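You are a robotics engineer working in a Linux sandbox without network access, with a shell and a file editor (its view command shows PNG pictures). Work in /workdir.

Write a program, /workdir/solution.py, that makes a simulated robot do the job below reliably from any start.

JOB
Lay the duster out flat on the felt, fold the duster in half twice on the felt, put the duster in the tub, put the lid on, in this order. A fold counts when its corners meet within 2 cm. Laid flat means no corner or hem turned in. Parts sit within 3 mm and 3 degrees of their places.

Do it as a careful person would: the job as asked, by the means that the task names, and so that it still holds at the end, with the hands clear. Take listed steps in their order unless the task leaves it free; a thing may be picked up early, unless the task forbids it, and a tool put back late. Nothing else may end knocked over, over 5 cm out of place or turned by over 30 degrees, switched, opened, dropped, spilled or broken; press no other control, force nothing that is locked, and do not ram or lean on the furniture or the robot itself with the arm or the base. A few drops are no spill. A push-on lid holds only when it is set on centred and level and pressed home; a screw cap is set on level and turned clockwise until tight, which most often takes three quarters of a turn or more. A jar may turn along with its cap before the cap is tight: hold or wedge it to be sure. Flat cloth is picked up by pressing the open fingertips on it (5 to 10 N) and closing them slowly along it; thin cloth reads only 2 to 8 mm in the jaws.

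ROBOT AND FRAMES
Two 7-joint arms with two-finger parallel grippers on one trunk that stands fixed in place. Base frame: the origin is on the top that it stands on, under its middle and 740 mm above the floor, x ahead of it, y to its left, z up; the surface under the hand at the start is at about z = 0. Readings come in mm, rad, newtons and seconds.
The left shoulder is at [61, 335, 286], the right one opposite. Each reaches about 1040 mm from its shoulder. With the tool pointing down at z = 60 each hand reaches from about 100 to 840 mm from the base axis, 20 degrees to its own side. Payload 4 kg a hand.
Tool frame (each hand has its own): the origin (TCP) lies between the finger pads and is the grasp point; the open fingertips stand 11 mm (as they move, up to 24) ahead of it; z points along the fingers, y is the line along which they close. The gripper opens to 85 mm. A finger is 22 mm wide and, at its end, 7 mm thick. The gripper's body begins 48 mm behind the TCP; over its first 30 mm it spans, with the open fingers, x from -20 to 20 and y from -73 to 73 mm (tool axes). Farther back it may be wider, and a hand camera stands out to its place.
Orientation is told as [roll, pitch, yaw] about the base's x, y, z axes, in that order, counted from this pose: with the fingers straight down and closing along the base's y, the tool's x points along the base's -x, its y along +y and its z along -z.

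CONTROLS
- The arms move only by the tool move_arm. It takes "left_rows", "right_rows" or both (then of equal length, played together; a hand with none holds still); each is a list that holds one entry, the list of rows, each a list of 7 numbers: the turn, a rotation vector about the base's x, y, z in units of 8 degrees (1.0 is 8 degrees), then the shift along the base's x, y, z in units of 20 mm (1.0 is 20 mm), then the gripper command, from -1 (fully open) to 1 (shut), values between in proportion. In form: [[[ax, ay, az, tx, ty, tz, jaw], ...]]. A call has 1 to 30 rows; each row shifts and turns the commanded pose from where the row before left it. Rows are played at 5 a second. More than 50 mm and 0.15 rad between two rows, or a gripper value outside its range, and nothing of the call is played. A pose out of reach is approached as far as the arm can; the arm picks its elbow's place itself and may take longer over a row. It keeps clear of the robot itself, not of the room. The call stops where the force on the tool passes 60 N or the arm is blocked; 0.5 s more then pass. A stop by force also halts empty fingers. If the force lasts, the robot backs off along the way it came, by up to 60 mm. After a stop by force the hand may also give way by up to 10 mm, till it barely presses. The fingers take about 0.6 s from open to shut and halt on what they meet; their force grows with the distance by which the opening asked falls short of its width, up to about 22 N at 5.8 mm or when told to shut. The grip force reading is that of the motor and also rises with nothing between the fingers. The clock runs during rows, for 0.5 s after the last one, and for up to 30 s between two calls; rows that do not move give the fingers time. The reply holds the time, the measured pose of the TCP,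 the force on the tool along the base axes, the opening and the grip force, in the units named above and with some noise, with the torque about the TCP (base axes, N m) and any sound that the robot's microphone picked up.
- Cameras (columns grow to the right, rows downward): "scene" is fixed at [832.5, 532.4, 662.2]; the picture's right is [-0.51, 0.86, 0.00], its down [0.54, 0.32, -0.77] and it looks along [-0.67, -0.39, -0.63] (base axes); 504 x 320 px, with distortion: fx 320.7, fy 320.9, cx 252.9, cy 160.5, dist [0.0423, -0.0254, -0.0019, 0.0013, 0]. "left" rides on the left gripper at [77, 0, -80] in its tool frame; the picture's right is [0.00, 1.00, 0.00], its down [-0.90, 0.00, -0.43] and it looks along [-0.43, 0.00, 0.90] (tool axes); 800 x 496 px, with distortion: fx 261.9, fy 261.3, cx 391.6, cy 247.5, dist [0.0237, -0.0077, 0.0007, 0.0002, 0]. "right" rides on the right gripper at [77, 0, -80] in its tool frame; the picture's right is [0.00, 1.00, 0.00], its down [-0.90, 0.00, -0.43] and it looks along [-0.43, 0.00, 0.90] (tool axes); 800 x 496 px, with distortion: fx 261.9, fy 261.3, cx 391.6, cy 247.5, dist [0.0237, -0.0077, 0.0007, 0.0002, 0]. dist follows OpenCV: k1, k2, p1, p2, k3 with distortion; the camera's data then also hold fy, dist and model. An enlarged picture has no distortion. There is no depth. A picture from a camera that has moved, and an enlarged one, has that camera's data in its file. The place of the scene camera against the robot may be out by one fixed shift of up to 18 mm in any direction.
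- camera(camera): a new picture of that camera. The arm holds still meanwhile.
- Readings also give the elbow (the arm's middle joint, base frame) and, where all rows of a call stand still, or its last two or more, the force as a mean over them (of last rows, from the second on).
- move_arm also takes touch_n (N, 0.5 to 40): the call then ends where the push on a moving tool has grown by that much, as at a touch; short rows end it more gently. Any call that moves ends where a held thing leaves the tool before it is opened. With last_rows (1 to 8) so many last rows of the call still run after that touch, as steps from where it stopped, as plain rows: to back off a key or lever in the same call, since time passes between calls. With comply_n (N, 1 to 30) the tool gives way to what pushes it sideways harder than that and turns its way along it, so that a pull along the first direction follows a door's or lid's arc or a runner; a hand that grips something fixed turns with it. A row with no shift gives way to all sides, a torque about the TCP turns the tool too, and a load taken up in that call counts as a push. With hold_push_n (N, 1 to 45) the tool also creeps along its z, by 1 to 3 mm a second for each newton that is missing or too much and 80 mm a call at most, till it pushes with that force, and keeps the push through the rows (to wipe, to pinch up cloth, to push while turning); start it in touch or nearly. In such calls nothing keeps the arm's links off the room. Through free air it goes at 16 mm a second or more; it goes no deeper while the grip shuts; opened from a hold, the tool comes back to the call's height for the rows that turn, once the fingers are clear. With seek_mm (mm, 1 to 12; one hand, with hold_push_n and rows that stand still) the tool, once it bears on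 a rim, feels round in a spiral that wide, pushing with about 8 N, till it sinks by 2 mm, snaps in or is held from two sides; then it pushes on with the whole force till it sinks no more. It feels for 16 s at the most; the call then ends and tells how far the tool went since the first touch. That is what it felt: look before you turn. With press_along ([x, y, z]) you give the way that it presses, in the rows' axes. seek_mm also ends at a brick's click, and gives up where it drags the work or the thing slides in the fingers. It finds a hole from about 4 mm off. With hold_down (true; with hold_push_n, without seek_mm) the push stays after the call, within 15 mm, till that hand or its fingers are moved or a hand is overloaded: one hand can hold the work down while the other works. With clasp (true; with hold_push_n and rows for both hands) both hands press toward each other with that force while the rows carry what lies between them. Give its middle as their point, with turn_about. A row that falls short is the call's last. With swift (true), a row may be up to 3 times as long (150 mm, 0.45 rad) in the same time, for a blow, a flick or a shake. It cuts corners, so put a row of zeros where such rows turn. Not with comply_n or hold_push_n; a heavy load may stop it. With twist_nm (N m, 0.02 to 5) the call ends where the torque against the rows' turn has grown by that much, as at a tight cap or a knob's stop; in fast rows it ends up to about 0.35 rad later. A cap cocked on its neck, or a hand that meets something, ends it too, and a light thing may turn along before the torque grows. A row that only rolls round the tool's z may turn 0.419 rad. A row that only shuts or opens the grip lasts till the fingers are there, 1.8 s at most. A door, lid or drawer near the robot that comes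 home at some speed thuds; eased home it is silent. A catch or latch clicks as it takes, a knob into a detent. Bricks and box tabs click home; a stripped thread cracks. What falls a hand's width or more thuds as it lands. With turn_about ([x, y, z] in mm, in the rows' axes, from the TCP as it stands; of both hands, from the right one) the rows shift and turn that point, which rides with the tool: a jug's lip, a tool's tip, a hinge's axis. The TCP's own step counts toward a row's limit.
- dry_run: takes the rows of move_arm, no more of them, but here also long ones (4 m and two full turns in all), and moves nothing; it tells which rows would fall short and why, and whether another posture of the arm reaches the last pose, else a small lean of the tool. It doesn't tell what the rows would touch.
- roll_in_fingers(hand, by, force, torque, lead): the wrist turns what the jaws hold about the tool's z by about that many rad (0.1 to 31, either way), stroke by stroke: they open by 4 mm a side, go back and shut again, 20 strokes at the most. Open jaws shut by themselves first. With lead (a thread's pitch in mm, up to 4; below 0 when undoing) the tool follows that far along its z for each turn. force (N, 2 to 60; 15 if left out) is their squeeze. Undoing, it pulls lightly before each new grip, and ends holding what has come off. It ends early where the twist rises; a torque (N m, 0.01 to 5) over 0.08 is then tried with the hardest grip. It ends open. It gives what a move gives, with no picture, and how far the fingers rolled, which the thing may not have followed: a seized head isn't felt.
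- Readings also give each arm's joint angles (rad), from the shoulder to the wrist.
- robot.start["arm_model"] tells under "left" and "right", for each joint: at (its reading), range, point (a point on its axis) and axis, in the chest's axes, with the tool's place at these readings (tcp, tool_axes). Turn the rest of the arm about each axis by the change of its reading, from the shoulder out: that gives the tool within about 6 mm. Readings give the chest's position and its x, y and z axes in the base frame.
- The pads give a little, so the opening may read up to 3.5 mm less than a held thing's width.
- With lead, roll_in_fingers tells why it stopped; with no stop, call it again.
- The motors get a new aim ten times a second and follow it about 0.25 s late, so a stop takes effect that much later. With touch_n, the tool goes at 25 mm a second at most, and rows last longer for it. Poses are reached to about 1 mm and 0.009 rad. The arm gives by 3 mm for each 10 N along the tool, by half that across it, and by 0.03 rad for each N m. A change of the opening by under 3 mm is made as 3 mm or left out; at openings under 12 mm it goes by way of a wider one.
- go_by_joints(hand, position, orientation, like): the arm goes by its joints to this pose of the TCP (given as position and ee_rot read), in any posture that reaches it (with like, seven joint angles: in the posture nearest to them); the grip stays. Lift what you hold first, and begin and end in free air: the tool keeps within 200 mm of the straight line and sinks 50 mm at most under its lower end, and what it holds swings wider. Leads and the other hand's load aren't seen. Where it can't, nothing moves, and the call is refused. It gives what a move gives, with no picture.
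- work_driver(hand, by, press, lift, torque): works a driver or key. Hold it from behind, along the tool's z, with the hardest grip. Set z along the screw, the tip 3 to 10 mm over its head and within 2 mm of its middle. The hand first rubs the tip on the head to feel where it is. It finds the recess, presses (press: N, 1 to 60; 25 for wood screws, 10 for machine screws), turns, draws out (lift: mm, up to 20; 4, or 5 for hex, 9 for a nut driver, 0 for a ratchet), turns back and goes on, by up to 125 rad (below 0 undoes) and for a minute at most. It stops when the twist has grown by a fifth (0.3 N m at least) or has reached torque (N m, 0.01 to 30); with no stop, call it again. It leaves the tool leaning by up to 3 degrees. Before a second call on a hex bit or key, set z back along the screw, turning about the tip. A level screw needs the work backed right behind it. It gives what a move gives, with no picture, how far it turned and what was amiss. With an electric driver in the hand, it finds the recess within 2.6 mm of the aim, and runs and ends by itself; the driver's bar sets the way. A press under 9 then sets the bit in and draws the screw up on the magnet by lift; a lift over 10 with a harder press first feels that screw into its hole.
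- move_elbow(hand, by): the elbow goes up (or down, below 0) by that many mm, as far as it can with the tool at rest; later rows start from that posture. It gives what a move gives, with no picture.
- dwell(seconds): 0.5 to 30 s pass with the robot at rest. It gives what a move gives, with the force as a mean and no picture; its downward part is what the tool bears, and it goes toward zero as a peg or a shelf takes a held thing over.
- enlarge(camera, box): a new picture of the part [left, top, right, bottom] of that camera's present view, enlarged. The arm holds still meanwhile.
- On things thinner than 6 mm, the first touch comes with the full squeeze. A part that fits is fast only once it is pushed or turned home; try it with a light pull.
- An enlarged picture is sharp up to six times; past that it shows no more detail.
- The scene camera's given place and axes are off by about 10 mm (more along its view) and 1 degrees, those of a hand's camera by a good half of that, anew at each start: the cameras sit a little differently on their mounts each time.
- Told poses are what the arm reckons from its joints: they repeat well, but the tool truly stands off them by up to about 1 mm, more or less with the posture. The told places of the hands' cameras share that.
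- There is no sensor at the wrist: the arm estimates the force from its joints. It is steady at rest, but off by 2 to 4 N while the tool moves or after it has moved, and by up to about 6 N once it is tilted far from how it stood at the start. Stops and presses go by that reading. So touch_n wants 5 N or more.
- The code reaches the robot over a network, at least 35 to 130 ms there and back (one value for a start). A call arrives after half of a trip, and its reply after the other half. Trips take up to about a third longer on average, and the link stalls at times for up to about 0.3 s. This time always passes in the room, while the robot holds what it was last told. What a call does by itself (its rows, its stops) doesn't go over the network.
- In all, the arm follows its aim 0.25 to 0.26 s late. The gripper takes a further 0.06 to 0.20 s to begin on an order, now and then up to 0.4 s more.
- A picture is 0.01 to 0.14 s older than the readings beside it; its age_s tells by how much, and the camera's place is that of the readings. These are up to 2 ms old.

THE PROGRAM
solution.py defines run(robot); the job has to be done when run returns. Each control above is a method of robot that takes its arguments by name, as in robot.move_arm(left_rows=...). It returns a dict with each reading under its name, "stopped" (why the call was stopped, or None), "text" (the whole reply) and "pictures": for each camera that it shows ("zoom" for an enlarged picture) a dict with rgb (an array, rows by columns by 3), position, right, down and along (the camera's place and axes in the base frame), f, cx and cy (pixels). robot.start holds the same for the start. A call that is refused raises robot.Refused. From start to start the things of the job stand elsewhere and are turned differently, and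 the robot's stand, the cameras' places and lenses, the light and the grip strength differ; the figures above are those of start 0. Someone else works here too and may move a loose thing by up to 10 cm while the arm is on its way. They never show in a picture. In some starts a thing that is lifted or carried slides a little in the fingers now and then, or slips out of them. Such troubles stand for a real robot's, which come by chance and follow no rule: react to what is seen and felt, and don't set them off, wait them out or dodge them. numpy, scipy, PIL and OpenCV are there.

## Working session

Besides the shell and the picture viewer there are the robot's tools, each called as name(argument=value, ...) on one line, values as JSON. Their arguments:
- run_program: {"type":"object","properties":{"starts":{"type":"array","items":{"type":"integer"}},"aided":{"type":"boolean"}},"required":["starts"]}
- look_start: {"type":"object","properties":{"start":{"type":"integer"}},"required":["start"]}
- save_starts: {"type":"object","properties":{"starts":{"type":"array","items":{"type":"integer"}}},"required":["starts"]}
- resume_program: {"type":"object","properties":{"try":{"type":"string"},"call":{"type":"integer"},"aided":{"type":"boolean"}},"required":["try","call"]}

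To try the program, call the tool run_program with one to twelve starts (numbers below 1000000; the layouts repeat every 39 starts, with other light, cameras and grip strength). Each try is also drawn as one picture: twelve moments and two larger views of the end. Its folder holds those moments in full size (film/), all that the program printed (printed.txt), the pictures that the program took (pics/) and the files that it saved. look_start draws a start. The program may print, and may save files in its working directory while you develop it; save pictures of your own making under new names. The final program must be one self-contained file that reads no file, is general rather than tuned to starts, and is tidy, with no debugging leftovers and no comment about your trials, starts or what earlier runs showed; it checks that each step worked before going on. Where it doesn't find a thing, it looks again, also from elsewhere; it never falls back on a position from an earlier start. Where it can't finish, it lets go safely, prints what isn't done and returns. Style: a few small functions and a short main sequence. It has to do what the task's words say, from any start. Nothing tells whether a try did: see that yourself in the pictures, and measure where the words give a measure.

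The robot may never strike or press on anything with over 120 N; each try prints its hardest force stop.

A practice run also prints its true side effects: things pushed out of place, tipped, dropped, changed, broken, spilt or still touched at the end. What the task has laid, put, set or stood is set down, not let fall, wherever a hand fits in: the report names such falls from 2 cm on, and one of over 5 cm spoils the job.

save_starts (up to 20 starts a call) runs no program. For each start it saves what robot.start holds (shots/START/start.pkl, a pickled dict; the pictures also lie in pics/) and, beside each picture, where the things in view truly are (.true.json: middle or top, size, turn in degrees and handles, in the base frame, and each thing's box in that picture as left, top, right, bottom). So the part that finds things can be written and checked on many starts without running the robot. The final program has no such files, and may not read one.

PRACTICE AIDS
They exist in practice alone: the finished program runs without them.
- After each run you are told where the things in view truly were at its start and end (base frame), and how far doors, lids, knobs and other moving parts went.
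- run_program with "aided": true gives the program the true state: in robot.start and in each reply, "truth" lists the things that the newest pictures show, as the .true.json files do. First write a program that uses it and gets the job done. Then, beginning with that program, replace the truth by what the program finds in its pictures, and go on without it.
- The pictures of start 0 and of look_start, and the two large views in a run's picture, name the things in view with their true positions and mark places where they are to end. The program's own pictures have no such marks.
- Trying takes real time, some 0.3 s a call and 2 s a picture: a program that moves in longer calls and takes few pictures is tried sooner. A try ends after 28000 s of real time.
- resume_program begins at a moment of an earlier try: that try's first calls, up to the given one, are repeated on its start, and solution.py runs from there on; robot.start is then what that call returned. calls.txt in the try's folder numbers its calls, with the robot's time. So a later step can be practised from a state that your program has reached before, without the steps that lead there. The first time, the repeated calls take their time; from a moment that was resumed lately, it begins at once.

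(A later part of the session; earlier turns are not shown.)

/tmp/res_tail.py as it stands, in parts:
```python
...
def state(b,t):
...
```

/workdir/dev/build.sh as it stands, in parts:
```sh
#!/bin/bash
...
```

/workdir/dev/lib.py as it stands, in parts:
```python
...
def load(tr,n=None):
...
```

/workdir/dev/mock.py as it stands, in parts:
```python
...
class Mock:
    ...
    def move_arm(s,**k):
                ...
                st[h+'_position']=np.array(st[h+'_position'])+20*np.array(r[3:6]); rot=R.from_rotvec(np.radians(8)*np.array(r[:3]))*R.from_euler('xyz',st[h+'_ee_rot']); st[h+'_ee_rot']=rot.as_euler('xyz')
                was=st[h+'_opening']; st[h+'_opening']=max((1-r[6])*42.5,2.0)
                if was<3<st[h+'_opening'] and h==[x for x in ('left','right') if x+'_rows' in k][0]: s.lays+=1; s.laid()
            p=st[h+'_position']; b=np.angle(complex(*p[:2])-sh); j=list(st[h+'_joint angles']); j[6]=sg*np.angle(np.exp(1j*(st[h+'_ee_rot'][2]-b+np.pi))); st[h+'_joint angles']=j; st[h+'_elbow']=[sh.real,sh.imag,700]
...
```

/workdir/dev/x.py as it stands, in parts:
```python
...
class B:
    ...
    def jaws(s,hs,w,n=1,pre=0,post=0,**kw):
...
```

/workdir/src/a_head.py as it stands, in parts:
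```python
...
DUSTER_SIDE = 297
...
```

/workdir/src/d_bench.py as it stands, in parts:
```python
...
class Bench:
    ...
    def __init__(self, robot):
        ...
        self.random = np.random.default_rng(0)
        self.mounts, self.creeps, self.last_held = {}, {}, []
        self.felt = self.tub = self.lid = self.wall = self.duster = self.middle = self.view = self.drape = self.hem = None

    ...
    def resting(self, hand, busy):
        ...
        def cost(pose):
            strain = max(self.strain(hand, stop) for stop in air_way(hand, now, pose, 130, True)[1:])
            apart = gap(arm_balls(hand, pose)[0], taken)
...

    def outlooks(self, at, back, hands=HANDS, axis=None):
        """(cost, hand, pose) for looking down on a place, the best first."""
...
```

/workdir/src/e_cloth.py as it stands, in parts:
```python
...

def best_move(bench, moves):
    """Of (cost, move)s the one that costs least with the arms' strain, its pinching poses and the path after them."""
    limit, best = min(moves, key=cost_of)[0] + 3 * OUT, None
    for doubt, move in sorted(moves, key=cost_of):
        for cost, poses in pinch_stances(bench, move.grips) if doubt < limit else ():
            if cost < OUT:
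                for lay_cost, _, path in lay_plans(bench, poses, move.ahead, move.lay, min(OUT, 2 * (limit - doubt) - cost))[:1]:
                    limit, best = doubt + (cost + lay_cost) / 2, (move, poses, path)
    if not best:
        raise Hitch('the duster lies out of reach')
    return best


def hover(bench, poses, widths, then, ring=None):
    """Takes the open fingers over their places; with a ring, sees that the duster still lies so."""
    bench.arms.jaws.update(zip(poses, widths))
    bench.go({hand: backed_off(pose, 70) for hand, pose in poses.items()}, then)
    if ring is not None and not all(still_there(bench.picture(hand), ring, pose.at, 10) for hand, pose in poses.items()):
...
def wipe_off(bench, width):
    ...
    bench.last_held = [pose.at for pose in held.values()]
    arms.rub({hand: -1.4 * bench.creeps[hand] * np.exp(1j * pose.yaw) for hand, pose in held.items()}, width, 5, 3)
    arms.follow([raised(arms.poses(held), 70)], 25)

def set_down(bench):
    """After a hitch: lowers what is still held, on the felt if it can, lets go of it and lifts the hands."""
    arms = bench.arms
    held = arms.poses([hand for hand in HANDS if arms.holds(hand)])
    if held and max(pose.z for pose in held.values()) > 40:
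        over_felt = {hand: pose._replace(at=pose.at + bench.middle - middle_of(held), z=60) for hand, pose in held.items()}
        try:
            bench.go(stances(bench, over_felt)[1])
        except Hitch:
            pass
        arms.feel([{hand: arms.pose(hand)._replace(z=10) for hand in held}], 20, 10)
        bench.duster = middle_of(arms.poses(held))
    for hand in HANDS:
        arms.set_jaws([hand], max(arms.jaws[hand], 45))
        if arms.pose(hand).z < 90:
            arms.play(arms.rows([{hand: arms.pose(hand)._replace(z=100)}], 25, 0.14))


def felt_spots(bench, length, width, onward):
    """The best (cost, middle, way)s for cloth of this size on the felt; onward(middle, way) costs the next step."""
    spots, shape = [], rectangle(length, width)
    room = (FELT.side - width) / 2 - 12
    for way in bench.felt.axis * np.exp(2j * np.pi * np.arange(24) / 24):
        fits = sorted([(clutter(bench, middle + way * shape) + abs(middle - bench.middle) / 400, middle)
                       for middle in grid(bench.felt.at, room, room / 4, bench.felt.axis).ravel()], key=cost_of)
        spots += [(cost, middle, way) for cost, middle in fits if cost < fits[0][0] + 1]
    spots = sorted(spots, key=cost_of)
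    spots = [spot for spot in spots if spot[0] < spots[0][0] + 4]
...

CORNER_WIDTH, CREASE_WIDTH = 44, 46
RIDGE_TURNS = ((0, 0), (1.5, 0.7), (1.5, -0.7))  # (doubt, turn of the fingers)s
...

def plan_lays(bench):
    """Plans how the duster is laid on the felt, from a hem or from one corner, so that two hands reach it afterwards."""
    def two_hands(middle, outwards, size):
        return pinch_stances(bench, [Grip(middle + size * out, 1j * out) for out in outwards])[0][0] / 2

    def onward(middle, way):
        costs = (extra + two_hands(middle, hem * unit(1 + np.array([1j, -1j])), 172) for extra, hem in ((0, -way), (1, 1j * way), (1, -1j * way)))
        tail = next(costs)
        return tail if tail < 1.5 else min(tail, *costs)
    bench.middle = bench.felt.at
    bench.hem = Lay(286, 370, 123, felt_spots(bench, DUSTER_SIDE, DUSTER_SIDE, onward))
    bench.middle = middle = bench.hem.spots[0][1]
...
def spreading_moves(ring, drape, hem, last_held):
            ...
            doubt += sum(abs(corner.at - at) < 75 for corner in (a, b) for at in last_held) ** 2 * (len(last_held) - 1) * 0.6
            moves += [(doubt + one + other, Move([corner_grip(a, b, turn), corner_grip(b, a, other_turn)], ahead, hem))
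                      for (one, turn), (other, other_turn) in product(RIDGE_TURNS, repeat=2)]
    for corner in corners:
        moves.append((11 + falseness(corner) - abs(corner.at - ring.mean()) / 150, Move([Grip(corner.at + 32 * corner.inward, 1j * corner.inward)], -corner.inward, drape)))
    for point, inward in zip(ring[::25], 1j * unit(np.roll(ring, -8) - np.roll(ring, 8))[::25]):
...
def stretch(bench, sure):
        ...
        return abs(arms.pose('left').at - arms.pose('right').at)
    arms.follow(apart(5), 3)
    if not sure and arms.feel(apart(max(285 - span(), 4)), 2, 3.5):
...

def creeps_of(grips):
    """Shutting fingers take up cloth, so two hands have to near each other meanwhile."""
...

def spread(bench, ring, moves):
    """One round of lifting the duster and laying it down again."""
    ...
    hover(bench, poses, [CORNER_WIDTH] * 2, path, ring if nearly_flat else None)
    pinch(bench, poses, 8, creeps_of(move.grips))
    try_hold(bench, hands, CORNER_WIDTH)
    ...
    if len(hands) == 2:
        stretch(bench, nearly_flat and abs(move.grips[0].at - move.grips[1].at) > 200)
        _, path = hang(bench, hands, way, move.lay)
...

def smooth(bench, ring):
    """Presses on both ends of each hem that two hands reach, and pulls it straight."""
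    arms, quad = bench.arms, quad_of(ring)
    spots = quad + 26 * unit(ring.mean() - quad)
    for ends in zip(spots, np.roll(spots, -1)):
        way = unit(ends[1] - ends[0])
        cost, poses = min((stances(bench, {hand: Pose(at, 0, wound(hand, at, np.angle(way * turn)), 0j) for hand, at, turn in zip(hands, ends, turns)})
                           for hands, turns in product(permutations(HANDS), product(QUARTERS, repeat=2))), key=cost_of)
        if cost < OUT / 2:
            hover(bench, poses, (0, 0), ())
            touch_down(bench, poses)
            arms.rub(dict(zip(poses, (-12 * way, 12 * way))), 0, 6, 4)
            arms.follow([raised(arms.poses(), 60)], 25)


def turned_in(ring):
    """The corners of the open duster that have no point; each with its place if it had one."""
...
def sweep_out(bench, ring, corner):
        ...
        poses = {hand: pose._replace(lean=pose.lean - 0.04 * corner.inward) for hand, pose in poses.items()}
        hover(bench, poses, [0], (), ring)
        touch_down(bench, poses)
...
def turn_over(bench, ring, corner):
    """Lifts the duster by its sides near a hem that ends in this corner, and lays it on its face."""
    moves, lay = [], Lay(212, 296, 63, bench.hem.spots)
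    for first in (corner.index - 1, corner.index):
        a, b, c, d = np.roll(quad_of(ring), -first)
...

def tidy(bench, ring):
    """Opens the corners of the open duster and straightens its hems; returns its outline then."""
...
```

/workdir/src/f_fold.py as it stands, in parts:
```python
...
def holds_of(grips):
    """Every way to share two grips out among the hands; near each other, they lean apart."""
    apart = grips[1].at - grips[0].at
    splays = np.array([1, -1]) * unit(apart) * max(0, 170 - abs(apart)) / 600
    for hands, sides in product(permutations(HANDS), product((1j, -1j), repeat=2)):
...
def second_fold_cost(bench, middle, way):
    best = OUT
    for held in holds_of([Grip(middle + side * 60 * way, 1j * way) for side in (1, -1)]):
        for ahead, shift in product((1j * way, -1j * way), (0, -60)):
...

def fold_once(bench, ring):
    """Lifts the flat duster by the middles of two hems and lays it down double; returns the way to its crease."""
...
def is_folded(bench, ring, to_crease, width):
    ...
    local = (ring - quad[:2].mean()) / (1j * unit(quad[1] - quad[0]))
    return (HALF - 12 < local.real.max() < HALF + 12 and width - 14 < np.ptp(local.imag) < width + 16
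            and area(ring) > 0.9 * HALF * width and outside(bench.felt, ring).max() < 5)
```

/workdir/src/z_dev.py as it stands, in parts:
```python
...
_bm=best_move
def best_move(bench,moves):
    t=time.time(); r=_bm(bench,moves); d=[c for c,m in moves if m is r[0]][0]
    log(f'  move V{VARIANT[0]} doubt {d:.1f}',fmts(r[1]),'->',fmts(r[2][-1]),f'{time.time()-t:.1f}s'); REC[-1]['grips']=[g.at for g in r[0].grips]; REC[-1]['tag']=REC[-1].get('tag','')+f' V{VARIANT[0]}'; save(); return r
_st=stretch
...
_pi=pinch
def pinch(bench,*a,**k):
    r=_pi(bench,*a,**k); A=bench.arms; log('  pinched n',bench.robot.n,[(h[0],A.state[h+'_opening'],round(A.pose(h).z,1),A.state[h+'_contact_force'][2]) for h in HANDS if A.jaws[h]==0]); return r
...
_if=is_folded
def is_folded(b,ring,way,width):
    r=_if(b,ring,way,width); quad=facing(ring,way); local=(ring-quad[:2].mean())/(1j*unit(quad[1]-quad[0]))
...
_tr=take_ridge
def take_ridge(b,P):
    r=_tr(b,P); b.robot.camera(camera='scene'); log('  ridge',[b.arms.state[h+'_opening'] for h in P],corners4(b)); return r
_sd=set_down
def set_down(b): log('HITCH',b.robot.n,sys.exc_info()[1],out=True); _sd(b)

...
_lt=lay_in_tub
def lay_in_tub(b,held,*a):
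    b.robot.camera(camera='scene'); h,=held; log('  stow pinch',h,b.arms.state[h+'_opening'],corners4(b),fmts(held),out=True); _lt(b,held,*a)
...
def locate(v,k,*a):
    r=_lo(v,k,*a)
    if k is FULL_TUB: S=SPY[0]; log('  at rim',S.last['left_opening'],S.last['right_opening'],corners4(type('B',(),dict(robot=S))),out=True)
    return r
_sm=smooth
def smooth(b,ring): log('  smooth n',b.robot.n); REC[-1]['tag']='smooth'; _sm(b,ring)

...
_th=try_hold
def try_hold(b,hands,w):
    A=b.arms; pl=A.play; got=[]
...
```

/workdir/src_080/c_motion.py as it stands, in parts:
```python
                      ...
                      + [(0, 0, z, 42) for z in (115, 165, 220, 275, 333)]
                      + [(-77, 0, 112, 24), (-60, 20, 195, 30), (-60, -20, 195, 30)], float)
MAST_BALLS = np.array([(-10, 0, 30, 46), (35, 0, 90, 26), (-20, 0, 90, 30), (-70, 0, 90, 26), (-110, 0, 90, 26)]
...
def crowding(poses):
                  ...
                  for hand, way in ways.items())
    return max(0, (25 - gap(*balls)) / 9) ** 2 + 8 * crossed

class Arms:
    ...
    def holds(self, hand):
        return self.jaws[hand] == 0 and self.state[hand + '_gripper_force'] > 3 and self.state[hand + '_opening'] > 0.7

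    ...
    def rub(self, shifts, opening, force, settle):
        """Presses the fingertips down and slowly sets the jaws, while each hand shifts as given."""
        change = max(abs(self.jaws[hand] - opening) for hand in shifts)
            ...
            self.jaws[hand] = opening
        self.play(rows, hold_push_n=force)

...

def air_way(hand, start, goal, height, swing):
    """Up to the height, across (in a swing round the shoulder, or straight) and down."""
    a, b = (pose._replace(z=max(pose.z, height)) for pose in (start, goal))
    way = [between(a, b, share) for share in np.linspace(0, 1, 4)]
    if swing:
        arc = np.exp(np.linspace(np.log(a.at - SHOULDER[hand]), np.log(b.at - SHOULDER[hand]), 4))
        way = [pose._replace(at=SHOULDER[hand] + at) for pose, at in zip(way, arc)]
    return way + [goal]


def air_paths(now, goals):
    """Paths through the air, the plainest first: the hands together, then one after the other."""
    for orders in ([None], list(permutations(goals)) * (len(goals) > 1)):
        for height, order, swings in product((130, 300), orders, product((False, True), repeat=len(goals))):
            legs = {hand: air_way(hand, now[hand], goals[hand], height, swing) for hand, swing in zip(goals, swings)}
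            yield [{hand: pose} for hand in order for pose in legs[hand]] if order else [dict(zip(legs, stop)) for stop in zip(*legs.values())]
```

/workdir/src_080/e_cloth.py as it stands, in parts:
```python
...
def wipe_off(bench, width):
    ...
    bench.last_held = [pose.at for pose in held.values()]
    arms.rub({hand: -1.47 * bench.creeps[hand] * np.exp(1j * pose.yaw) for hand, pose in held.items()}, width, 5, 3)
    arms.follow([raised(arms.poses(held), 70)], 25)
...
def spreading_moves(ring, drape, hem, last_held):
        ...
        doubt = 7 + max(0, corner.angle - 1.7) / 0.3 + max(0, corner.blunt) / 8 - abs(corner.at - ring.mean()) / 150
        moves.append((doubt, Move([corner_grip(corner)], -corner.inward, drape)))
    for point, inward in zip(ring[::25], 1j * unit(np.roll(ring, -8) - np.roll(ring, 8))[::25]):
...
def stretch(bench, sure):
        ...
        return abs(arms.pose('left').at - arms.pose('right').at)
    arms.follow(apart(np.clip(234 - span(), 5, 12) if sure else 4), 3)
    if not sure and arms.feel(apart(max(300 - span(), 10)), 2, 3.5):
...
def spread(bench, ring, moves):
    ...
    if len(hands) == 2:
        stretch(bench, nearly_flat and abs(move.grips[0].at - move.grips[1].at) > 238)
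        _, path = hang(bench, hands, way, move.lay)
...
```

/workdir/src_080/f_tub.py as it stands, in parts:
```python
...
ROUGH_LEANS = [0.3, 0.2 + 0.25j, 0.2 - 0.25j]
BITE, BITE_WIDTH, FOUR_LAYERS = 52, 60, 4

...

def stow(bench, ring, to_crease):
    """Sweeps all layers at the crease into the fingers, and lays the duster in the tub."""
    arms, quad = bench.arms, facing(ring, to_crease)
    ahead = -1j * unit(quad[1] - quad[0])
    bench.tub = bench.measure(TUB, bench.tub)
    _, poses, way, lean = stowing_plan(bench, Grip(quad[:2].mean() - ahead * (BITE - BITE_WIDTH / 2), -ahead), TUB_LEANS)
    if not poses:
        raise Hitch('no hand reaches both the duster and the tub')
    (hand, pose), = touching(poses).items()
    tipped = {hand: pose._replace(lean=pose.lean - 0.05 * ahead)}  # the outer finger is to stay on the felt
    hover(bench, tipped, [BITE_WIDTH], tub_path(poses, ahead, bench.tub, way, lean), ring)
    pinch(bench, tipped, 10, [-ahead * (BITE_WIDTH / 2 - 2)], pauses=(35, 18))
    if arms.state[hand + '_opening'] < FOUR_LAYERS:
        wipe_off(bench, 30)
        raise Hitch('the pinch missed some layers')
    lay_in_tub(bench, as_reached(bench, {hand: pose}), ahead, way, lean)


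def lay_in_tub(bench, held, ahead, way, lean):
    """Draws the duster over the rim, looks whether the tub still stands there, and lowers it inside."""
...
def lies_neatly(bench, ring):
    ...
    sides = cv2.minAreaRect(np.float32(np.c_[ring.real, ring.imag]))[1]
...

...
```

```bash
cd /workdir; cp -r src src_096; python - <<'E'
import re
def sub(f,a,b,n=1):
    s=open(f).read(); assert s.count(a)>=1,(f,a); assert n==0 or s.count(a)==n,(f,a,s.count(a)); open(f,'w').write(s.replace(a,b))
def cut(f,a,b,new):
    s=open(f).read(); i=s.index(a); j=s.index(b,i) if b else len(s); open(f,'w').write(s[:i]+new+s[j:])
c='src/c_motion.py'
sub(c,"[(-77, 0, 112, 24), ","[(-77, 0, 112, 24), (36, 0, 130, 22), ")
sub(c,"max(0, (25 - gap(*balls)) / 9) ** 2","max(0, (25 - gap(*balls)) / 7) ** 2")
sub(c,"self.state[hand + '_opening'] > 0.7","self.state[hand + '_opening'] > 0.5")
sub(c,'''"""Presses the fingertips down and slowly sets the jaws, while each hand shifts as given."""''','''"""Slowly sets the jaws while each hand shifts as given; with a force, the fingertips press down meanwhile."""''')
sub(c,"self.play(rows, hold_push_n=force)","self.play(rows, **{'hold_push_n': force} if force else {})")
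cut(c,"def air_way(",None,'''def air_way(hand, start, goal, height, swing):
    """Up to the height, across and down. Across is straight, or a swing round the shoulder at this share of the reach."""
    a, b = (pose._replace(z=max(pose.z, height)) for pose in (start, goal))
    way = [between(a, b, share) for share in np.linspace(0, 1, 4)]
    if swing:
        arc = np.exp(np.linspace(np.log(a.at - SHOULDER[hand]), np.log(b.at - SHOULDER[hand]), 4)) * [1, swing, swing, 1]
        way = [pose._replace(at=SHOULDER[hand] + at) for pose, at in zip(way, arc)]
    return way + [goal]


def air_paths(now, goals):
    """Paths through the air, the plainest first: the hands together, then one after the other."""
    for orders in ([None], list(permutations(goals)) * (len(goals) > 1)):
        for swings, height, order in product(product((0, 1, 0.65), repeat=len(goals)), (130, 300), orders):
            legs = {hand: air_way(hand, now[hand], goals[hand], height, swing) for hand, swing in zip(goals, swings)}
            yield [{hand: pose} for hand in order for pose in legs[hand]] if order else [dict(zip(legs, stop)) for stop in zip(*legs.values())]
''')
d='src/d_bench.py'
sub(d,"self.mounts, self.creeps, self.last_held = {}, {}, []","self.mounts, self.creeps, self.last_held, self.hitches = {}, {}, [], 0")
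sub(d,"air_way(hand, now, pose, 130, True)","air_way(hand, now, pose, 130, 1)")
cut(d,"        except Hitch:\n            for hand in HANDS:\n                self.travel({hand: self.resting","    def outlooks",'''        except Hitch:
            self.make_room(goals)
            self.travel(goals)

    def make_room(self, goals):
        """Takes the empty hands apart; one that finds no clear way makes a short step to where it is less cramped."""
        for hand in [hand for hand in HANDS * 2 if not self.arms.holds(hand)]:
            now, other = self.arms.pose(hand), OTHER[hand]
            try:
                self.travel({hand: self.resting(hand, [self.arms.pose(other), goals.get(other, self.arms.pose(other))])})
            except Hitch:
                steps = [now._replace(at=now.at + 80 * way, z=max(now.z, 100)) for way in np.exp(1j * np.pi / 4 * np.arange(8))]
                steps.sort(key=lambda step: self.trouble([{hand: step}]) + self.strain(hand, step) - abs(step.at - self.arms.pose(other).at) / 50)
                for step in steps[:3]:
                    if self.arms.can_follow([{hand: step}]):
                        self.arms.follow([{hand: step}], 20)
                        break

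''')
e='src/e_cloth.py'
cut(e,"def best_move(","def hover(",'''def best_move(bench, moves):
    """Of (cost, move)s the one that costs least with the arms' strain, its pinching poses and the path after them.

    After hitches the choice is left more and more to chance, so that they are not repeated."""
    limit, best = min(moves, key=cost_of)[0] + 3 * OUT, None
    for doubt, move in sorted(moves, key=cost_of):
        for cost, poses in pinch_stances(bench, move.grips) if doubt < limit else ():
            base = doubt + cost / 2 + bench.random.uniform(0, 0.6 + 3 * min(bench.hitches, 5))
            if cost < OUT and base < limit:
                for lay_cost, _, path in lay_plans(bench, poses, move.ahead, move.lay, min(OUT, 2 * (limit - base)))[:1]:
                    limit, best = base + lay_cost / 2, (move, poses, path)
    if not best:
        raise Hitch('the duster lies out of reach')
    return best


''')
sub(e,"-1.4 * bench.creeps","-1.47 * bench.creeps")
cut(e,"def set_down(","def felt_spots(",'''def set_down(bench):
    """After a hitch: one hand lowers what is still held, on the felt if it can; then the hands let go and rise."""
    arms = bench.arms
    bench.hitches += 1
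    high = [hand for hand in HANDS if arms.holds(hand) and arms.pose(hand).z > 40]
    if high:
        hand = min(high, key=lambda hand: abs(bench.middle - SHOULDER[hand]))
        arms.set_jaws([OTHER[hand]], 45)
        with suppress(Hitch):
            yaw = bearing(hand, bench.middle) - bearing(hand, arms.pose(hand).at) + arms.pose(hand).yaw
            bench.go({hand: bench.stance(hand, Pose(bench.middle, 60, yaw, 0j))[1]})
        arms.feel([{hand: arms.pose(hand)._replace(z=10)}], 20, 10)
        bench.duster = arms.pose(hand).at
    for hand in HANDS:
        arms.set_jaws([hand], max(arms.jaws[hand], 45))
    for hand in HANDS:
        if arms.pose(hand).z < 90:
            arms.play(arms.rows([{hand: backed_off(arms.pose(hand), 90 - arms.pose(hand).z)}], 25, 0.14))


''')
cut(e,"CORNER_WIDTH, CREASE_WIDTH = 44","def plan_lays(",'''CORNER_WIDTH, CREASE_WIDTH = 38, 46
GRIP_TURNS = ((0, 0), (2.5, 0.7), (2.5, -0.7))  # (doubt, turn of the fingers from a corner's diagonal)s


def corner_grip(corner, turn=0):
    return Grip(corner.at + corner.inward * np.clip(29 - corner.blunt, 18, 27), corner.inward * np.exp(1j * turn))


''')
sub(e,"Grip(middle + size * out, 1j * out)","Grip(middle + size * out, -out)")
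sub(e,"""unit(1 + np.array([1j, -1j])), 172) for extra""","""unit(1 + np.array([1j, -1j])), 178) for extra""")
sub(e,"""        tail = next(costs)
        return tail if tail < 1.5 else min(tail, *costs)
""","""        tail, over_edge = next(costs), max(0, along(bench.felt.at - middle + 236 * way, bench.wall) - 150) / 50
        return over_edge + (tail if tail < 1.5 else min(tail, *costs))
""")
sub(e,"Lay(286, 370, 123,","Lay(266, 350, 114,")
sub(e,"""Move([corner_grip(a, b, turn), corner_grip(b, a, other_turn)], ahead, hem))
                      for (one, turn), (other, other_turn) in product(RIDGE_TURNS, repeat=2)]""","""Move([corner_grip(a, turn), corner_grip(b, other_turn)], ahead, hem))
                      for (one, turn), (other, other_turn) in product(GRIP_TURNS, repeat=2)]""")
sub(e,"Move([Grip(corner.at + 32 * corner.inward, 1j * corner.inward)], -corner.inward, drape)","Move([corner_grip(corner)], -corner.inward, drape)")
sub(e,"arms.follow(apart(5), 3)","arms.follow(apart(np.clip(234 - span(), 5, 12) if sure else 4), 3)")
cut(e,"def creeps_of(","def spread(","")
sub(e,"pinch(bench, poses, 8, creeps_of(move.grips))","pinch(bench, poses, 7, [grip.inward * (CORNER_WIDTH / 2 - 2) for grip in move.grips])")
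sub(e,"move.grips[1].at) > 200)","move.grips[1].at) > 238)")
cut(e,"def smooth(","def turned_in(",'''def smooth(bench, ring):
    """Presses on both ends of each slack hem that two hands reach, and pulls it straight."""
    arms, quad = bench.arms, quad_of(ring)
    spots = quad + 26 * unit(ring.mean() - quad)
    for ends, slack in zip(zip(spots, np.roll(spots, -1)), DUSTER_SIDE - abs(np.roll(quad, -1) - quad)):
        way = unit(ends[1] - ends[0])
        cost, poses = min((stances(bench, {hand: Pose(at, 0, wound(hand, at, np.angle(way * turn)), 0j) for hand, at, turn in zip(hands, ends, turns)})
                           for hands, turns in product(permutations(HANDS), product(QUARTERS, repeat=2))), key=cost_of)
        if slack > 6 and cost < OUT / 2:
            hover(bench, poses, (0, 0), ())
            touch_down(bench, poses)
            arms.rub(dict(zip(poses, np.array([-1, 1]) * way * min(7 + slack / 2, 22))), 0, 6, 4)
            arms.follow([raised(arms.poses(), 60)], 25)


''')
sub(e,"hover(bench, poses, [0], (), ring)","hover(bench, poses, [0], ())")
sub(e,'''"""Lifts the duster by its sides near a hem that ends in this corner, and lays it on its face."""''','''"""Lifts the duster by its sides, away from this corner, and lays it on its face: what was tucked under is on top."""''')
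sub(e,"for first in (corner.index - 1, corner.index):","for first in (corner.index + 1, corner.index + 2):")
cut(e,"def tidy(",None,'''def sweep_corners(bench, ring, corners):
    for corner in corners:
        sweep_out(bench, ring, corner)
    return bench.outline() if corners else ring


def tidy(bench, ring):
    """Opens the corners of the open duster and straightens its hems; returns its outline then."""
    for _ in range(2):
        ring = sweep_corners(bench, ring, turned_in(ring))
        if not lies_open(bench, ring, 0.86) or any(corner.blunt > 13 for corner in turned_in(ring)):
            break
        smooth(bench, ring)
        ring = bench.outline()
        if lies_flat(bench, ring) or not lies_open(bench, ring, 0.93):
            break
    return ring


def untuck(bench, ring):
    """Turns the duster over, opens the corners at its far end and lays it out from there."""
    def far(at):
        return min(abs(at - held) for held in bench.last_held) > 120
    turn_over(bench, ring, max(turned_in(ring), key=lambda corner: corner.blunt))
    ring = bench.outline()
    ring = sweep_corners(bench, ring, [corner for corner in turned_in(ring) if far(corner.at)])
    spread(bench, ring, [(doubt + 6 * sum(not far(grip.at) for grip in move.grips), move)
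                         for doubt, move in spreading_moves(ring, bench.drape, bench.hem, [])])


def flatten(bench, ring):
    """Lays the duster out, beginning with this outline, until it lies flat; returns its outline then."""
    untidy = 0
    while bench.has_time():
        try:
            ring = bench.outline() if ring is None else ring
            if lies_open(bench, ring, 0.86) and bench.hitches < 2:
                ring = tidy(bench, ring)
                if lies_flat(bench, ring):
                    return ring
            tucked = lies_open(bench, ring, 0.84) and bool(turned_in(ring))
            untidy += tucked
            if tucked and untidy % 2 == 0:
                untuck(bench, ring)
            else:
                crowded = 6 * bench.hitches * (outside(bench.felt, ring.mean()) > 0)
                spread(bench, ring, [(doubt + crowded * len(move.grips), move)
                                     for doubt, move in spreading_moves(ring, bench.drape, bench.hem, bench.last_held)])
            bench.hitches = 0
        except Hitch:
            set_down(bench)
        ring = None
    raise Hitch('the duster does not come to lie flat')
''')
cut(e,"def pinch(","def try_hold(",'''def pinch(bench, poses, force, creeps=(0, 0)):
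    """Presses the hovering fingers on the cloth and shuts them, each hand creeping as given meanwhile."""
    arms, width = bench.arms, max(bench.arms.jaws[hand] for hand in poses)
    touch_down(bench, poses)
    arms.rub(dict(zip(poses, creeps)), 0, force, 6)
    bench.creeps = {hand: creep / np.exp(1j * poses[hand].yaw) for hand, creep in zip(poses, creeps)}
    if not all(map(arms.holds, poses)):
        wipe_off(bench, width + 6)
        raise Hitch('the pinch took nothing')


''')
f='src/f_fold.py'
sub(f,'''"""Every way to share two grips out among the hands; near each other, they lean apart."""''','''"""Every way to share two grips out among the hands; near each other, they lean apart, the first one most."""''')
sub(f,"splays = np.array([1, -1]) * unit(apart) * max(0, 170 - abs(apart)) / 600","splays = np.array([0.3, -0.13]) * unit(apart) * (abs(apart) < HALF)")
sub(f,"[Grip(middle + side * 60 * way, 1j * way) for side in (1, -1)]","[Grip(middle + s * way, 1j * way) for s in (-34, 60)]")
cut(f,"def fold_once(","def is_folded(",'''def lopsidedness(bench, hand, at, way):
    """How much farther the hand's camera sees the duster reach from this place that way than the other."""
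    view, steps = bench.picture(hand), np.arange(-190, 191)
    points = at + way * (steps + 1j * np.arange(-45, 46, 3)[:, None])
    reached = steps[(view.read(view.warm & (view.blue < -0.16), points, 2) > 0.5).sum(0) > 7]
    if not len(reached):
        raise Hitch('the duster has been moved')
    return reached.max() + reached.min()


def pinch_middle(bench, poses, way):
    """Pinches a crease with the hovering hands; while one half comes out longer, again and nearer to that end."""
    even = {hand: lopsidedness(bench, hand, pose.at, way) for hand, pose in poses.items()}
    for _ in range(3):
        pinch(bench, poses, 9)
        errors = {hand: lopsidedness(bench, hand, bench.arms.pose(hand).at, way) - even[hand] for hand in poses}
        if max(map(abs, errors.values())) < 10:
            return as_reached(bench, poses)
        wipe_off(bench, CREASE_WIDTH)
        poses = {hand: pose._replace(at=pose.at + way * errors[hand] / 2) for hand, pose in poses.items()}
    raise Hitch('the halves do not come out even')


def fold_once(bench, ring):
    """Lifts the flat duster by the middles of two hems and lays it down double; returns the way to its crease."""
    quad = quad_of(ring)
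    middles, creases = (quad + np.roll(quad, -1)) / 2, []
    for a, b in (middles[::2], middles[1::2]):
        across = unit(b - a)
        creases.append([Grip(a + 18 * across, 1j * across), Grip(b - 18 * across, 1j * across)])
    poses, *lay = best_fold(bench, creases, fold_spots(bench, DUSTER_SIDE, lambda *spot: second_fold_cost(bench, *spot)))
    hover(bench, poses, [CREASE_WIDTH] * 2, fold_path(poses, *lay), ring)
    lay_crease(bench, pinch_middle(bench, poses, lay[0]), *lay)
    return lay[-1]


def skimming(pose):
    """The pose with the fingertips just over the cloth."""
    return backed_off(pose, 4 + 11 * abs(pose.lean))


def take_ridge(bench, poses, way):
    """Pinches the folded edge and lifts it, which raises both layers as a ridge between the other hand's fingers."""
    arms, (at_hems, at_fold) = bench.arms, poses
    lifter = pinch_middle(bench, {at_fold: poses[at_fold]}, way)[at_fold]
    held, inward = {at_hems: skimming(poses[at_hems])}, unit(poses[at_hems].at - poses[at_fold].at)
    arms.follow([held], 20)
    arms.follow([{at_fold: lifter._replace(at=lifter.at + 4 * inward, z=44)}], 15)
    arms.set_jaws([at_hems], 13)
    held[at_fold] = lifter._replace(z=held[at_hems].z + 6)
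    arms.follow([held], 15)
    arms.set_jaws([at_hems], 0)
    if not arms.holds(at_hems):
        raise Hitch('the ridge was missed')
    held[at_fold] = held[at_fold]._replace(at=lifter.at - 2 * inward)
    return held


def fold_again(bench, ring, to_crease):
    """Lifts the doubled duster across its middle and lays it down fourfold; returns the way to the new crease."""
    quad = facing(ring, -to_crease)
    across, hems = 1j * unit(quad[1] - quad[0]), quad[:2].mean()
    fold = hems + across * along(quad[2:].mean() - hems, across)
    crease = [Grip(fold - 102 * across, 1j * across), Grip(fold - 8 * across, 1j * across)]
    spots = fold_spots(bench, HALF + 30, lambda middle, way: stowing_plan(bench, Grip(middle + 52 * way, -way), ROUGH_LEANS)[0])
    poses, *lay = best_fold(bench, [crease], spots)
    hover(bench, poses, (RIDGE_WIDTH, CREASE_WIDTH), fold_path(poses, *lay), ring)
    lay_crease(bench, take_ridge(bench, poses, lay[0]), *lay)
    return lay[-1]


''')
sub(f,"""HALF - 12 < local.real.max() < HALF + 12 and width - 14 < np.ptp(local.imag) < width + 16
            and area(ring) > 0.9 * HALF * width""","""HALF - 22 < local.real.max() < HALF + 10 and width - 20 < np.ptp(local.imag) < width + 14
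            and area(ring) > 0.84 * HALF * width""")
t='src/f_tub.py'
sub(t,"BITE, BITE_WIDTH, FOUR_LAYERS = 52, 60, 4","BITE_WIDTH, FOUR_LAYERS = 46, 4")
cut(t,"def stow(","def lay_in_tub(",'''def stow(bench, ring, to_crease):
    """Takes the crease, which stands up a little with all layers in it, and lays the duster in the tub."""
    arms, quad = bench.arms, facing(ring, to_crease)
    ahead = -1j * unit(quad[1] - quad[0])
    bench.tub = bench.measure(TUB, bench.tub)
    _, poses, way, lean = stowing_plan(bench, Grip(quad[:2].mean() - 14 * ahead, -ahead), TUB_LEANS)
    if not poses:
        raise Hitch('no hand reaches both the duster and the tub')
    (hand, pose), = poses.items()
    hover(bench, poses, [BITE_WIDTH], tub_path(poses, ahead, bench.tub, way, lean), ring)
    arms.follow([{hand: backed_off(pose, 30)}], 20)
    arms.feel([{hand: skimming(pose)}], 5, 8)
    arms.rub({hand: -16 * ahead}, 0, 0, 0)
    if arms.state[hand + '_opening'] < FOUR_LAYERS:
        raise Hitch('the pinch missed some layers')
    lay_in_tub(bench, {hand: arms.pose(hand)._replace(yaw=pose.yaw, lean=pose.lean)}, ahead, way, lean)


''')
sub(t,"HALF - 16 < min(sides) and max(sides) < HALF + 22","HALF - 28 < min(sides) and max(sides) < HALF + 18")
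z='src/z_dev.py'
sub(z,"move V{VARIANT[0]} doubt","move V3 doubt"); sub(z,"+f' V{VARIANT[0]}'","+f' {len(r[1])}h'")
sub(z,"def take_ridge(b,P):\n    r=_tr(b,P);","def take_ridge(b,P,way):\n    r=_tr(b,P,way); [lopsidedness(b,h,b.arms.pose(h).at,way) for h in P];")
open(z,'a').write('''
_lp=lopsidedness
def lopsidedness(b,hand,at,way):
    r=_lp(b,hand,at,way); d=b.robot.truth.get('duster'); p=b.arms.pose(hand); tr=''
    if d:
        Q=(np.array(d['own_corners'])@[1,1j,0]-at)/way; tr=sorted((round(q.imag),round(q.real)) for q in Q)
    log(f'  lopsided {hand[0]} n{b.robot.n} z{p.z:.0f} {r} tilt {1000*along(p.lean,1j*np.exp(1j*p.yaw)):.0f} lean {abs(p.lean):.2f} open',b.arms.state[hand+'_opening'],tr); return r
LIMIT=900
''')
E
bash dev/build.sh; N=8 timeout 500 python dev/mock.py 2 5 2>&1 | tail -30 | cut -c1-220
```

```text
== start 2
[10] HITCH 30 the pinch took nothing
[11] HITCH 50 the pinch took nothing
[12] HITCH 67 the pinch took nothing
[14] HITCH 84 the pinch took nothing
[15] HITCH 99 the pinch took nothing
[17] HITCH 114 the pinch took nothing
[26] HITCH 129 the pinch took nothing
[26] EXC SystemError('enough') [('run', 1511), ('fold_and_stow', 1386), ('flatten', 1066), ('has_time', 483), ('g', 1534), ('dwell', 33)]
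[26] end t 240.0 calls 133 [(0.18), (0.4), (0.97), (0.99), (0.49), (0.24), (0.24)]
== start 5
[41] HITCH 31 the pinch took nothing
[43] HITCH 52 the pinch took nothing
[44] HITCH 69 the pinch took nothing
[45] HITCH 86 the pinch took nothing
[46] HITCH 101 the pinch took nothing
[47] HITCH 116 the pinch took nothing
[49] HITCH 131 the pinch took nothing
[49] EXC SystemError('enough') [('run', 1511), ('fold_and_stow', 1386), ('flatten', 1066), ('has_time', 483), ('g', 1534), ('dwell', 33)]
[49] end t 240.0 calls 136 [(0.18), (0.4), (0.97), (0.99), (0.49), (0.24), (0.24), (0.19), (0.4), (0.98), (1.0), (0.49), (0.25), (0.25)]
```

```bash
cd /workdir; sed -i "s/was=st\[h+'_opening'\]; st\[h+'_opening'\]=max((1-r\[6\])\*42.5,2.0)/was=st[h+'_opening']; st[h+'_opening']=max((1-r[6])*42.5,4.5); st[h+'_gripper_force']=20; st[h+'_contact_force']=[0,0,0]/; s/if was<3<st/if was<5<st/" dev/mock.py; rm /tmp/log.txt; N=10 timeout 500 python dev/mock.py 2 5 2>&1 | tail -30 | cut -c1-220; cut -c1-170 /tmp/log.txt | head -70
```

```text
== start 2
[29]   folded? 297 0 n89 len 295 wid 148 way 105 None
[40] EXC SystemError('enough') [('run', 1511), ('fold_and_stow', 1386), ('flatten', 1066), ('has_time', 483), ('g', 1534), ('dwell', 33)]
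[40] end t 300.0 calls 187 [(0.18), (0.4), (0.97), (0.99), (1.0), (0.49), (0.25), (0.25), (0.25), (0.25)]
== start 5
[63]   folded? 297 0 n90 len 297 wid 148 way 15 None
[67] EXC SystemError('enough') [('run', 1511), ('fold_and_stow', 1386), ('flatten', 1066), ('has_time', 483), ('g', 1534), ('dwell', 33)]
[67] end t 300.0 calls 188 [(0.18), (0.4), (0.97), (0.99), (1.0), (0.49), (0.25), (0.25), (0.25), (0.25), (0.19), (0.4), (0.98), (0.99), (0.99), (0.49), (0.25), (0.25), (0.25), (0.25)]
[9] 19 LONG dwell 30.0
[9] #1 n22 t30 area 0.185 open None [(125, 1), (103, 1), (108, 1), (89, 2), (115, 0)]
[9] 23 LONG dwell 30.0
[12]   move V3 doubt 11.3 l(260,77,0 y-273 l0) -> l(591,393,2 y-225 l0) 3.2s
[12]   pinched n 28 [('l', 4.5, (1.0), 0)]
[12]   tried [('l', 4.5)]
[13]   wipe [('l', 4.5, '(591,393,2 y-225 l0)')]
[13] 35 LONG dwell 30.0
[13] #2 n38 t90 area 0.403 open None [(53, 2), (131, 1), (44, 3), (131, 1)]
[13]   move V3 doubt 3.5 l(565,369,0 y-225 l0) r(388,279,0 y-133 l0) -> l(423,449,2 y-203 l0) r(294,299,2 y-111 l0) 0.5s
[14]   pinched n 43 [('l', 4.5, (1.0), 0), ('r', 4.5, (1.0), 0)]
[14]   tried [('l', 4.5), ('r', 4.5)]
[15] 48 STOP 
[15]   stretch 0 177->183 4.5 4.5
[15]   wipe [('l', 4.5, '(414,447,2 y-203 l0)'), ('r', 4.5, '(303,301,2 y-111 l1)')]
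[15] 55 LONG dwell 30.0
[15] #3 n58 t120 area 0.974 open None [(135, 0), (90, 2), (90, 2), (90, 2), (135, 1)]
[15]   sweep n 58 35
[16] #4 n67 t120 area 0.992 open None [(89, 2), (90, 2), (90, 2), (90, 2)]
[16]   smooth n 67
[17] #5 n70 t120 area 0.996 open None [(90, 2), (90, 2), (90, 2), (90, 2)]
[27]   fold_spots 78 best 0.6 11s
[28]   best_fold l(537,340,0 y-135 l0) r(353,157,0 y-135 l0) -> l(584,370,11 y-165 l0) r(332,302,11 y-165 l0) 0s
[28]   lopsided l n75 z70 -1 tilt -0 lean 0.00 open 46.0 
[28]   lopsided r n76 z70 -2 tilt -0 lean 0.00 open 46.0 
[28]   pinched n 79 [('l', 4.5, (1.0), 0), ('r', 4.5, (1.0), 0)]
[28]   lopsided l n80 z1 -1 tilt 0 lean 0.00 open 4.5 
[28]   lopsided r n81 z1 -2 tilt -0 lean 0.00 open 4.5 
[28] 86 LONG dwell 30.0
[29] #6 n89 t150 area 0.493 open None [(90, 2), (90, 2), (90, 2), (90, 2)]
[29]   folded? 297 0 n89 len 295 wid 148 way 105 None
[29] 90 LONG dwell 30.0
[29]   move V3 doubt 0.1 l(497,375,0 y-180 l0) r(317,195,0 y-90 l0) -> l(448,464,2 y-180 l0) r(269,284,2 y-90 l0) 0.3s
[29]   pinched n 95 [('l', 4.5, (1.0), 0), ('r', 4.5, (1.0), 0)]
[29]   tried [('l', 4.5), ('r', 4.5)]
[29] 100 STOP 
[29]   stretch 0 230->237 4.5 4.5
[30]   wipe [('l', 4.5, '(442,458,2 y-180 l0)'), ('r', 4.5, '(275,290,2 y-90 l0)')]
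[30] 107 LONG dwell 30.0
[30] #7 n110 t210 area 0.246 open None [(90, 2), (90, 1), (90, 2), (90, 2)]
[31]   move V3 doubt 5.8 r(445,173,0 y-180 l0) l(444,324,0 y-180 l0) -> r(449,142,2 y-225 l0) l(555,249,2 y-225 l0) 1.0s
[31]   pinched n 115 [('l', 4.5, (1.0), 0), ('r', 4.5, (1.0), 0)]
[31]   tried [('r', 4.5), ('l', 4.5)]
[31] 120 STOP 
[31]   stretch 0 117->124 4.5 4.5
[31]   wipe [('r', 4.5, '(511,152,2 y-225 l0)'), ('l', 4.5, '(598,239,2 y-225 l0)')]
[31] 127 LONG dwell 30.0
[32] #8 n130 t240 area 0.245 open None [(90, 2), (90, 1), (91, 2), (89, 2)]
[34]   move V3 doubt 6.3 r(446,173,0 y-180 l0) l(445,323,0 y-180 l0) -> r(449,142,2 y-225 l0) l(555,249,2 y-225 l0) 2.0s
[34]   pinched n 135 [('l', 4.5, (1.0), 0), ('r', 4.5, (1.0), 0)]
[34]   tried [('r', 4.5), ('l', 4.5)]
[34] 140 STOP 
[34]   stretch 0 117->124 4.5 4.5
[34]   wipe [('r', 4.5, '(511,152,2 y-225 l0)'), ('l', 4.5, '(598,239,2 y-225 l0)')]
[34] 147 LONG dwell 30.0
[35] #9 n150 t270 area 0.245 open None [(90, 2), (90, 1), (91, 2), (89, 2)]
[37]   move V3 doubt 6.3 r(446,173,0 y-180 l0) l(445,323,0 y-180 l0) -> r(449,142,2 y-225 l0) l(555,249,2 y-225 l0) 2.2s
[37]   pinched n 155 [('l', 4.5, (1.0), 0), ('r', 4.5, (1.0), 0)]
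[37]   tried [('r', 4.5), ('l', 4.5)]
[37] 160 STOP 
[37]   stretch 0 117->124 4.5 4.5
[37]   wipe [('r', 4.5, '(511,152,2 y-225 l0)'), ('l', 4.5, '(598,239,2 y-225 l0)')]
[37] 167 LONG dwell 30.0
[38] #10 n170 t300 area 0.245 open None [(90, 2), (90, 1), (91, 2), (89, 2)]
[40]   move V3 doubt 6.3 r(446,173,0 y-180 l0) l(445,323,0 y-180 l0) -> r(449,142,2 y-225 l0) l(555,249,2 y-225 l0) 2.1s
[40]   pinched n 175 [('l', 4.5, (1.0), 0), ('r', 4.5, (1.0), 0)]
[40]   tried [('r', 4.5), ('l', 4.5)]
[40] 180 STOP 
[40]   stretch 0 117->124 4.5 4.5
[40]   wipe [('r', 4.5, '(511,152,2 y-225 l0)'), ('l', 4.5, '(598,239,2 y-225 l0)')]
```

```bash
cd /workdir; cat > /tmp/dbg.py <<'E'
def is_folded(b,ring,way,width): return abs(area(ring)/HALF/width-1)<0.3
E
bash dev/build.sh /tmp/dbg.py; rm /tmp/log.txt; N=8 timeout 500 python dev/mock.py 2 5 2>&1 | tail -30 | cut -c1-220; grep -a -A32 "#6" /tmp/log.txt | cut -c1-170 | head -80; bash dev/build.sh
```

```text
== start 2
[29]   stow pinch left 4.5 None l(414,278,4 y-135 l0)
[29] EXC KeyError('left_opening') [('run', 1511), ('fold_and_stow', 1381), ('stow', 1322), ('lay_in_tub', 1618), ('lay_in_tub', 1332), ('locate', 1622)]
[29] end t 180.0 calls 130 [(0.18), (0.4), (0.97), (0.99), (1.0), (0.49), (0.24)]
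== start 5
[54]   stow pinch left 4.5 None l(264,67,4 y-225 l0)
[54] EXC KeyError('left_opening') [('run', 1511), ('fold_and_stow', 1381), ('stow', 1322), ('lay_in_tub', 1618), ('lay_in_tub', 1332), ('locate', 1622)]
[54] end t 180.0 calls 129 [(0.18), (0.4), (0.97), (0.99), (1.0), (0.49), (0.24), (0.19), (0.4), (0.98), (0.99), (0.99), (0.49), (0.25)]
[25] #6 n89 t150 area 0.493 open None [(90, 2), (90, 2), (90, 2), (90, 2)]
[27]   fold_spots 169 best 0.2 2s
[27]   best_fold r(484,286,0 y45 l17) l(540,342,0 y-135 l7) -> r(457,363,11 y15 l17) l(533,383,11 y-165 l7) 1s
[27]   lopsided l n94 z69 0 tilt 0 lean 0.13 open 46.0 
[27]   pinched n 97 [('l', 4.5, (1.0), 0)]
[27]   lopsided l n98 z1 0 tilt 0 lean 0.13 open 4.5 
[27]   lopsided r n104 z7 0 tilt 0 lean 0.30 open 4.5 
[28]   lopsided l n105 z13 0 tilt 0 lean 0.13 open 4.5 
[28]   ridge [4.5, 4.5] None
[28] 111 LONG dwell 30.0
[29] #7 n117 t180 area 0.245 open None [(91, 2), (90, 2), (90, 2), (90, 2)]
[29]   stow pinch left 4.5 None l(414,278,4 y-135 l0)
[29]   locate tub with the duster 50 (767.2,478.1 46.0 189.8) off 1.6 0s
[29] EXC KeyError('left_opening') [('run', 1511), ('fold_and_stow', 1381), ('stow', 1322), ('lay_in_tub', 1618), ('lay_in_tub', 1332), ('locate', 1622)]
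[29] end t 180.0 calls 130 [(0.18), (0.4), (0.97), (0.99), (1.0), (0.49), (0.24)]
[36] 19 LONG dwell 30.0
[37] #8 n22 t30 area 0.185 open None [(124, 1), (103, 1), (108, 1), (89, 1), (115, 1)]
[37] 23 LONG dwell 30.0
[41]   move V3 doubt 10.4 r(-166,-145,0 y-117 l0) -> r(103,107,2 y-105 l0) 4.2s
[41]   pinched n 29 [('r', 4.5, (1.0), 0)]
[41]   tried [('r', 4.5)]
[41]   wipe [('r', 4.5, '(103,107,2 y-105 l0)')]
[41] 36 LONG dwell 30.0
[41] #9 n39 t90 area 0.403 open None [(54, 1), (131, 1), (44, 3), (131, 1)]
[42]   move V3 doubt 4.0 r(117,-89,0 y-225 l7) l(263,-23,0 y-137 l1) -> r(310,-131,2 y-198 l1) l(410,-7,2 y-110 l1) 0.7s
[42]   pinched n 44 [('l', 4.5, (1.0), 0), ('r', 4.5, (1.0), 0)]
[42]   tried [('r', 4.5), ('l', 4.5)]
[42] 49 STOP 
[42]   stretch 0 139->145 4.5 4.5
[42]   wipe [('r', 4.5, '(318,-129,2 y-198 l1)'), ('l', 4.5, '(401,-10,2 y-110 l2)')]
[42] 56 LONG dwell 30.0
[42] #10 n59 t120 area 0.975 open None [(135, 0), (135, 1), (90, 2), (90, 1), (90, 2)]
[42]   sweep n 59 34
```

```bash
cd /workdir; sed -i "s/S.last\['left_opening'\],S.last\['right_opening'\]/S.last.get('left_opening'),S.last.get('right_opening')/" src/z_dev.py; bash dev/build.sh; python - <<'E'
import json,glob
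for n in range(39):
    try: T={t['name']:t for t in json.load(open(f'/workdir/shots/{n}/pics/000_scene.true.json'))['things']}
    except Exception as e: print(n,e); continue
    g=lambda k:[round(x) for x in T[k].get('top',T[k].get('centre'))[:2]] if k in T else None
    print(n,g('felt'),round(T['felt']['yaw']),'tub',g('tub'),'lid',g('tub lid'),'d',g('duster'))
E
```

```text
0 [262, 64] 45 tub [531, 183] lid [313, 358] d [-9, -154]
1 [134, -191] -45 tub [278, -461] lid [447, -245] d [-148, 120]
2 [474, 276] 45 tub [768, 477] lid [545, 630] d [199, 77]
3 [474, 276] 45 tub [730, 424] lid [480, 622] d [198, 102]
4 [160, 70] -90 tub [64, -166] lid [413, -197] d [242, 443]
5 [262, 64] 45 tub [517, 169] lid [263, 504] d [-101, -161]
6 [262, 64] 45 tub [514, 185] lid [307, 389] d [-54, -112]
7 [544, 346] 45 tub [744, 489] lid [565, 681] d [235, 132]
8 [417, -474] -45 tub [603, -748] lid [782, -469] d [253, -220]
9 [262, 64] 45 tub [584, 226] lid [325, 392] d [-87, -156]
10 [262, 64] 45 tub [519, 230] lid [274, 375] d [8, -170]
11 [262, 64] 45 tub [562, 261] lid [302, 382] d [-19, -164]
12 [474, 276] 45 tub [760, 438] lid [449, 588] d [196, 121]
13 [474, 276] 45 tub [756, 444] lid [464, 587] d [178, 128]
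14 [474, 276] 45 tub [724, 378] lid [499, 596] d [205, 68]
15 [474, 276] 45 tub [737, 459] lid [426, 598] d [176, 56]
16 [474, 276] 45 tub [733, 470] lid [461, 622] d [154, 93]
17 [262, 64] 45 tub [513, 195] lid [269, 378] d [-36, -181]
18 [474, 276] 45 tub [743, 408] lid [493, 632] d [183, 77]
19 [474, 276] 45 tub [727, 382] lid [438, 592] d [199, 128]
20 [403, 205] 45 tub [648, 342] lid [413, 512] d [150, -48]
21 [474, 276] 45 tub [738, 358] lid [461, 581] d [192, -4]
22 [474, 276] 45 tub [773, 429] lid [537, 570] d [190, 95]
23 [474, 276] 45 tub [772, 433] lid [519, 572] d [240, 100]
24 [474, 276] 45 tub [711, 378] lid [441, 579] d [169, 86]
25 [332, 134] 45 tub [598, 263] lid [341, 523] d [-18, -142]
26 [474, 276] 45 tub [682, 392] lid [514, 621] d [182, 41]
27 [262, 64] 45 tub [537, 230] lid [329, 434] d [-13, -195]
28 [262, 64] 45 tub [513, 213] lid [322, 431] d [-103, -186]
29 [474, 276] 45 tub [735, 441] lid [522, 641] d [169, 101]
30 [474, 276] 45 tub [744, 452] lid [485, 679] d [155, 78]
31 [474, 276] 45 tub [756, 464] lid [441, 635] d [246, 42]
32 [262, 64] 45 tub [471, 169] lid [291, 409] d [-76, -179]
33 [262, 64] 45 tub [525, 171] lid [306, 359] d [-24, -183]
34 [474, 276] 45 tub [693, 392] lid [524, 673] d [235, 52]
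35 [474, 276] 45 tub [716, 386] lid [577, 627] d [202, 91]
36 [262, 64] 45 tub [565, 209] lid [310, 355] d [-74, -140]
37 [474, 276] 45 tub [694, 457] lid [441, 676] d [240, 31]
38 [262, 64] 45 tub [552, 212] lid [316, 414] d [-14, -174]
```

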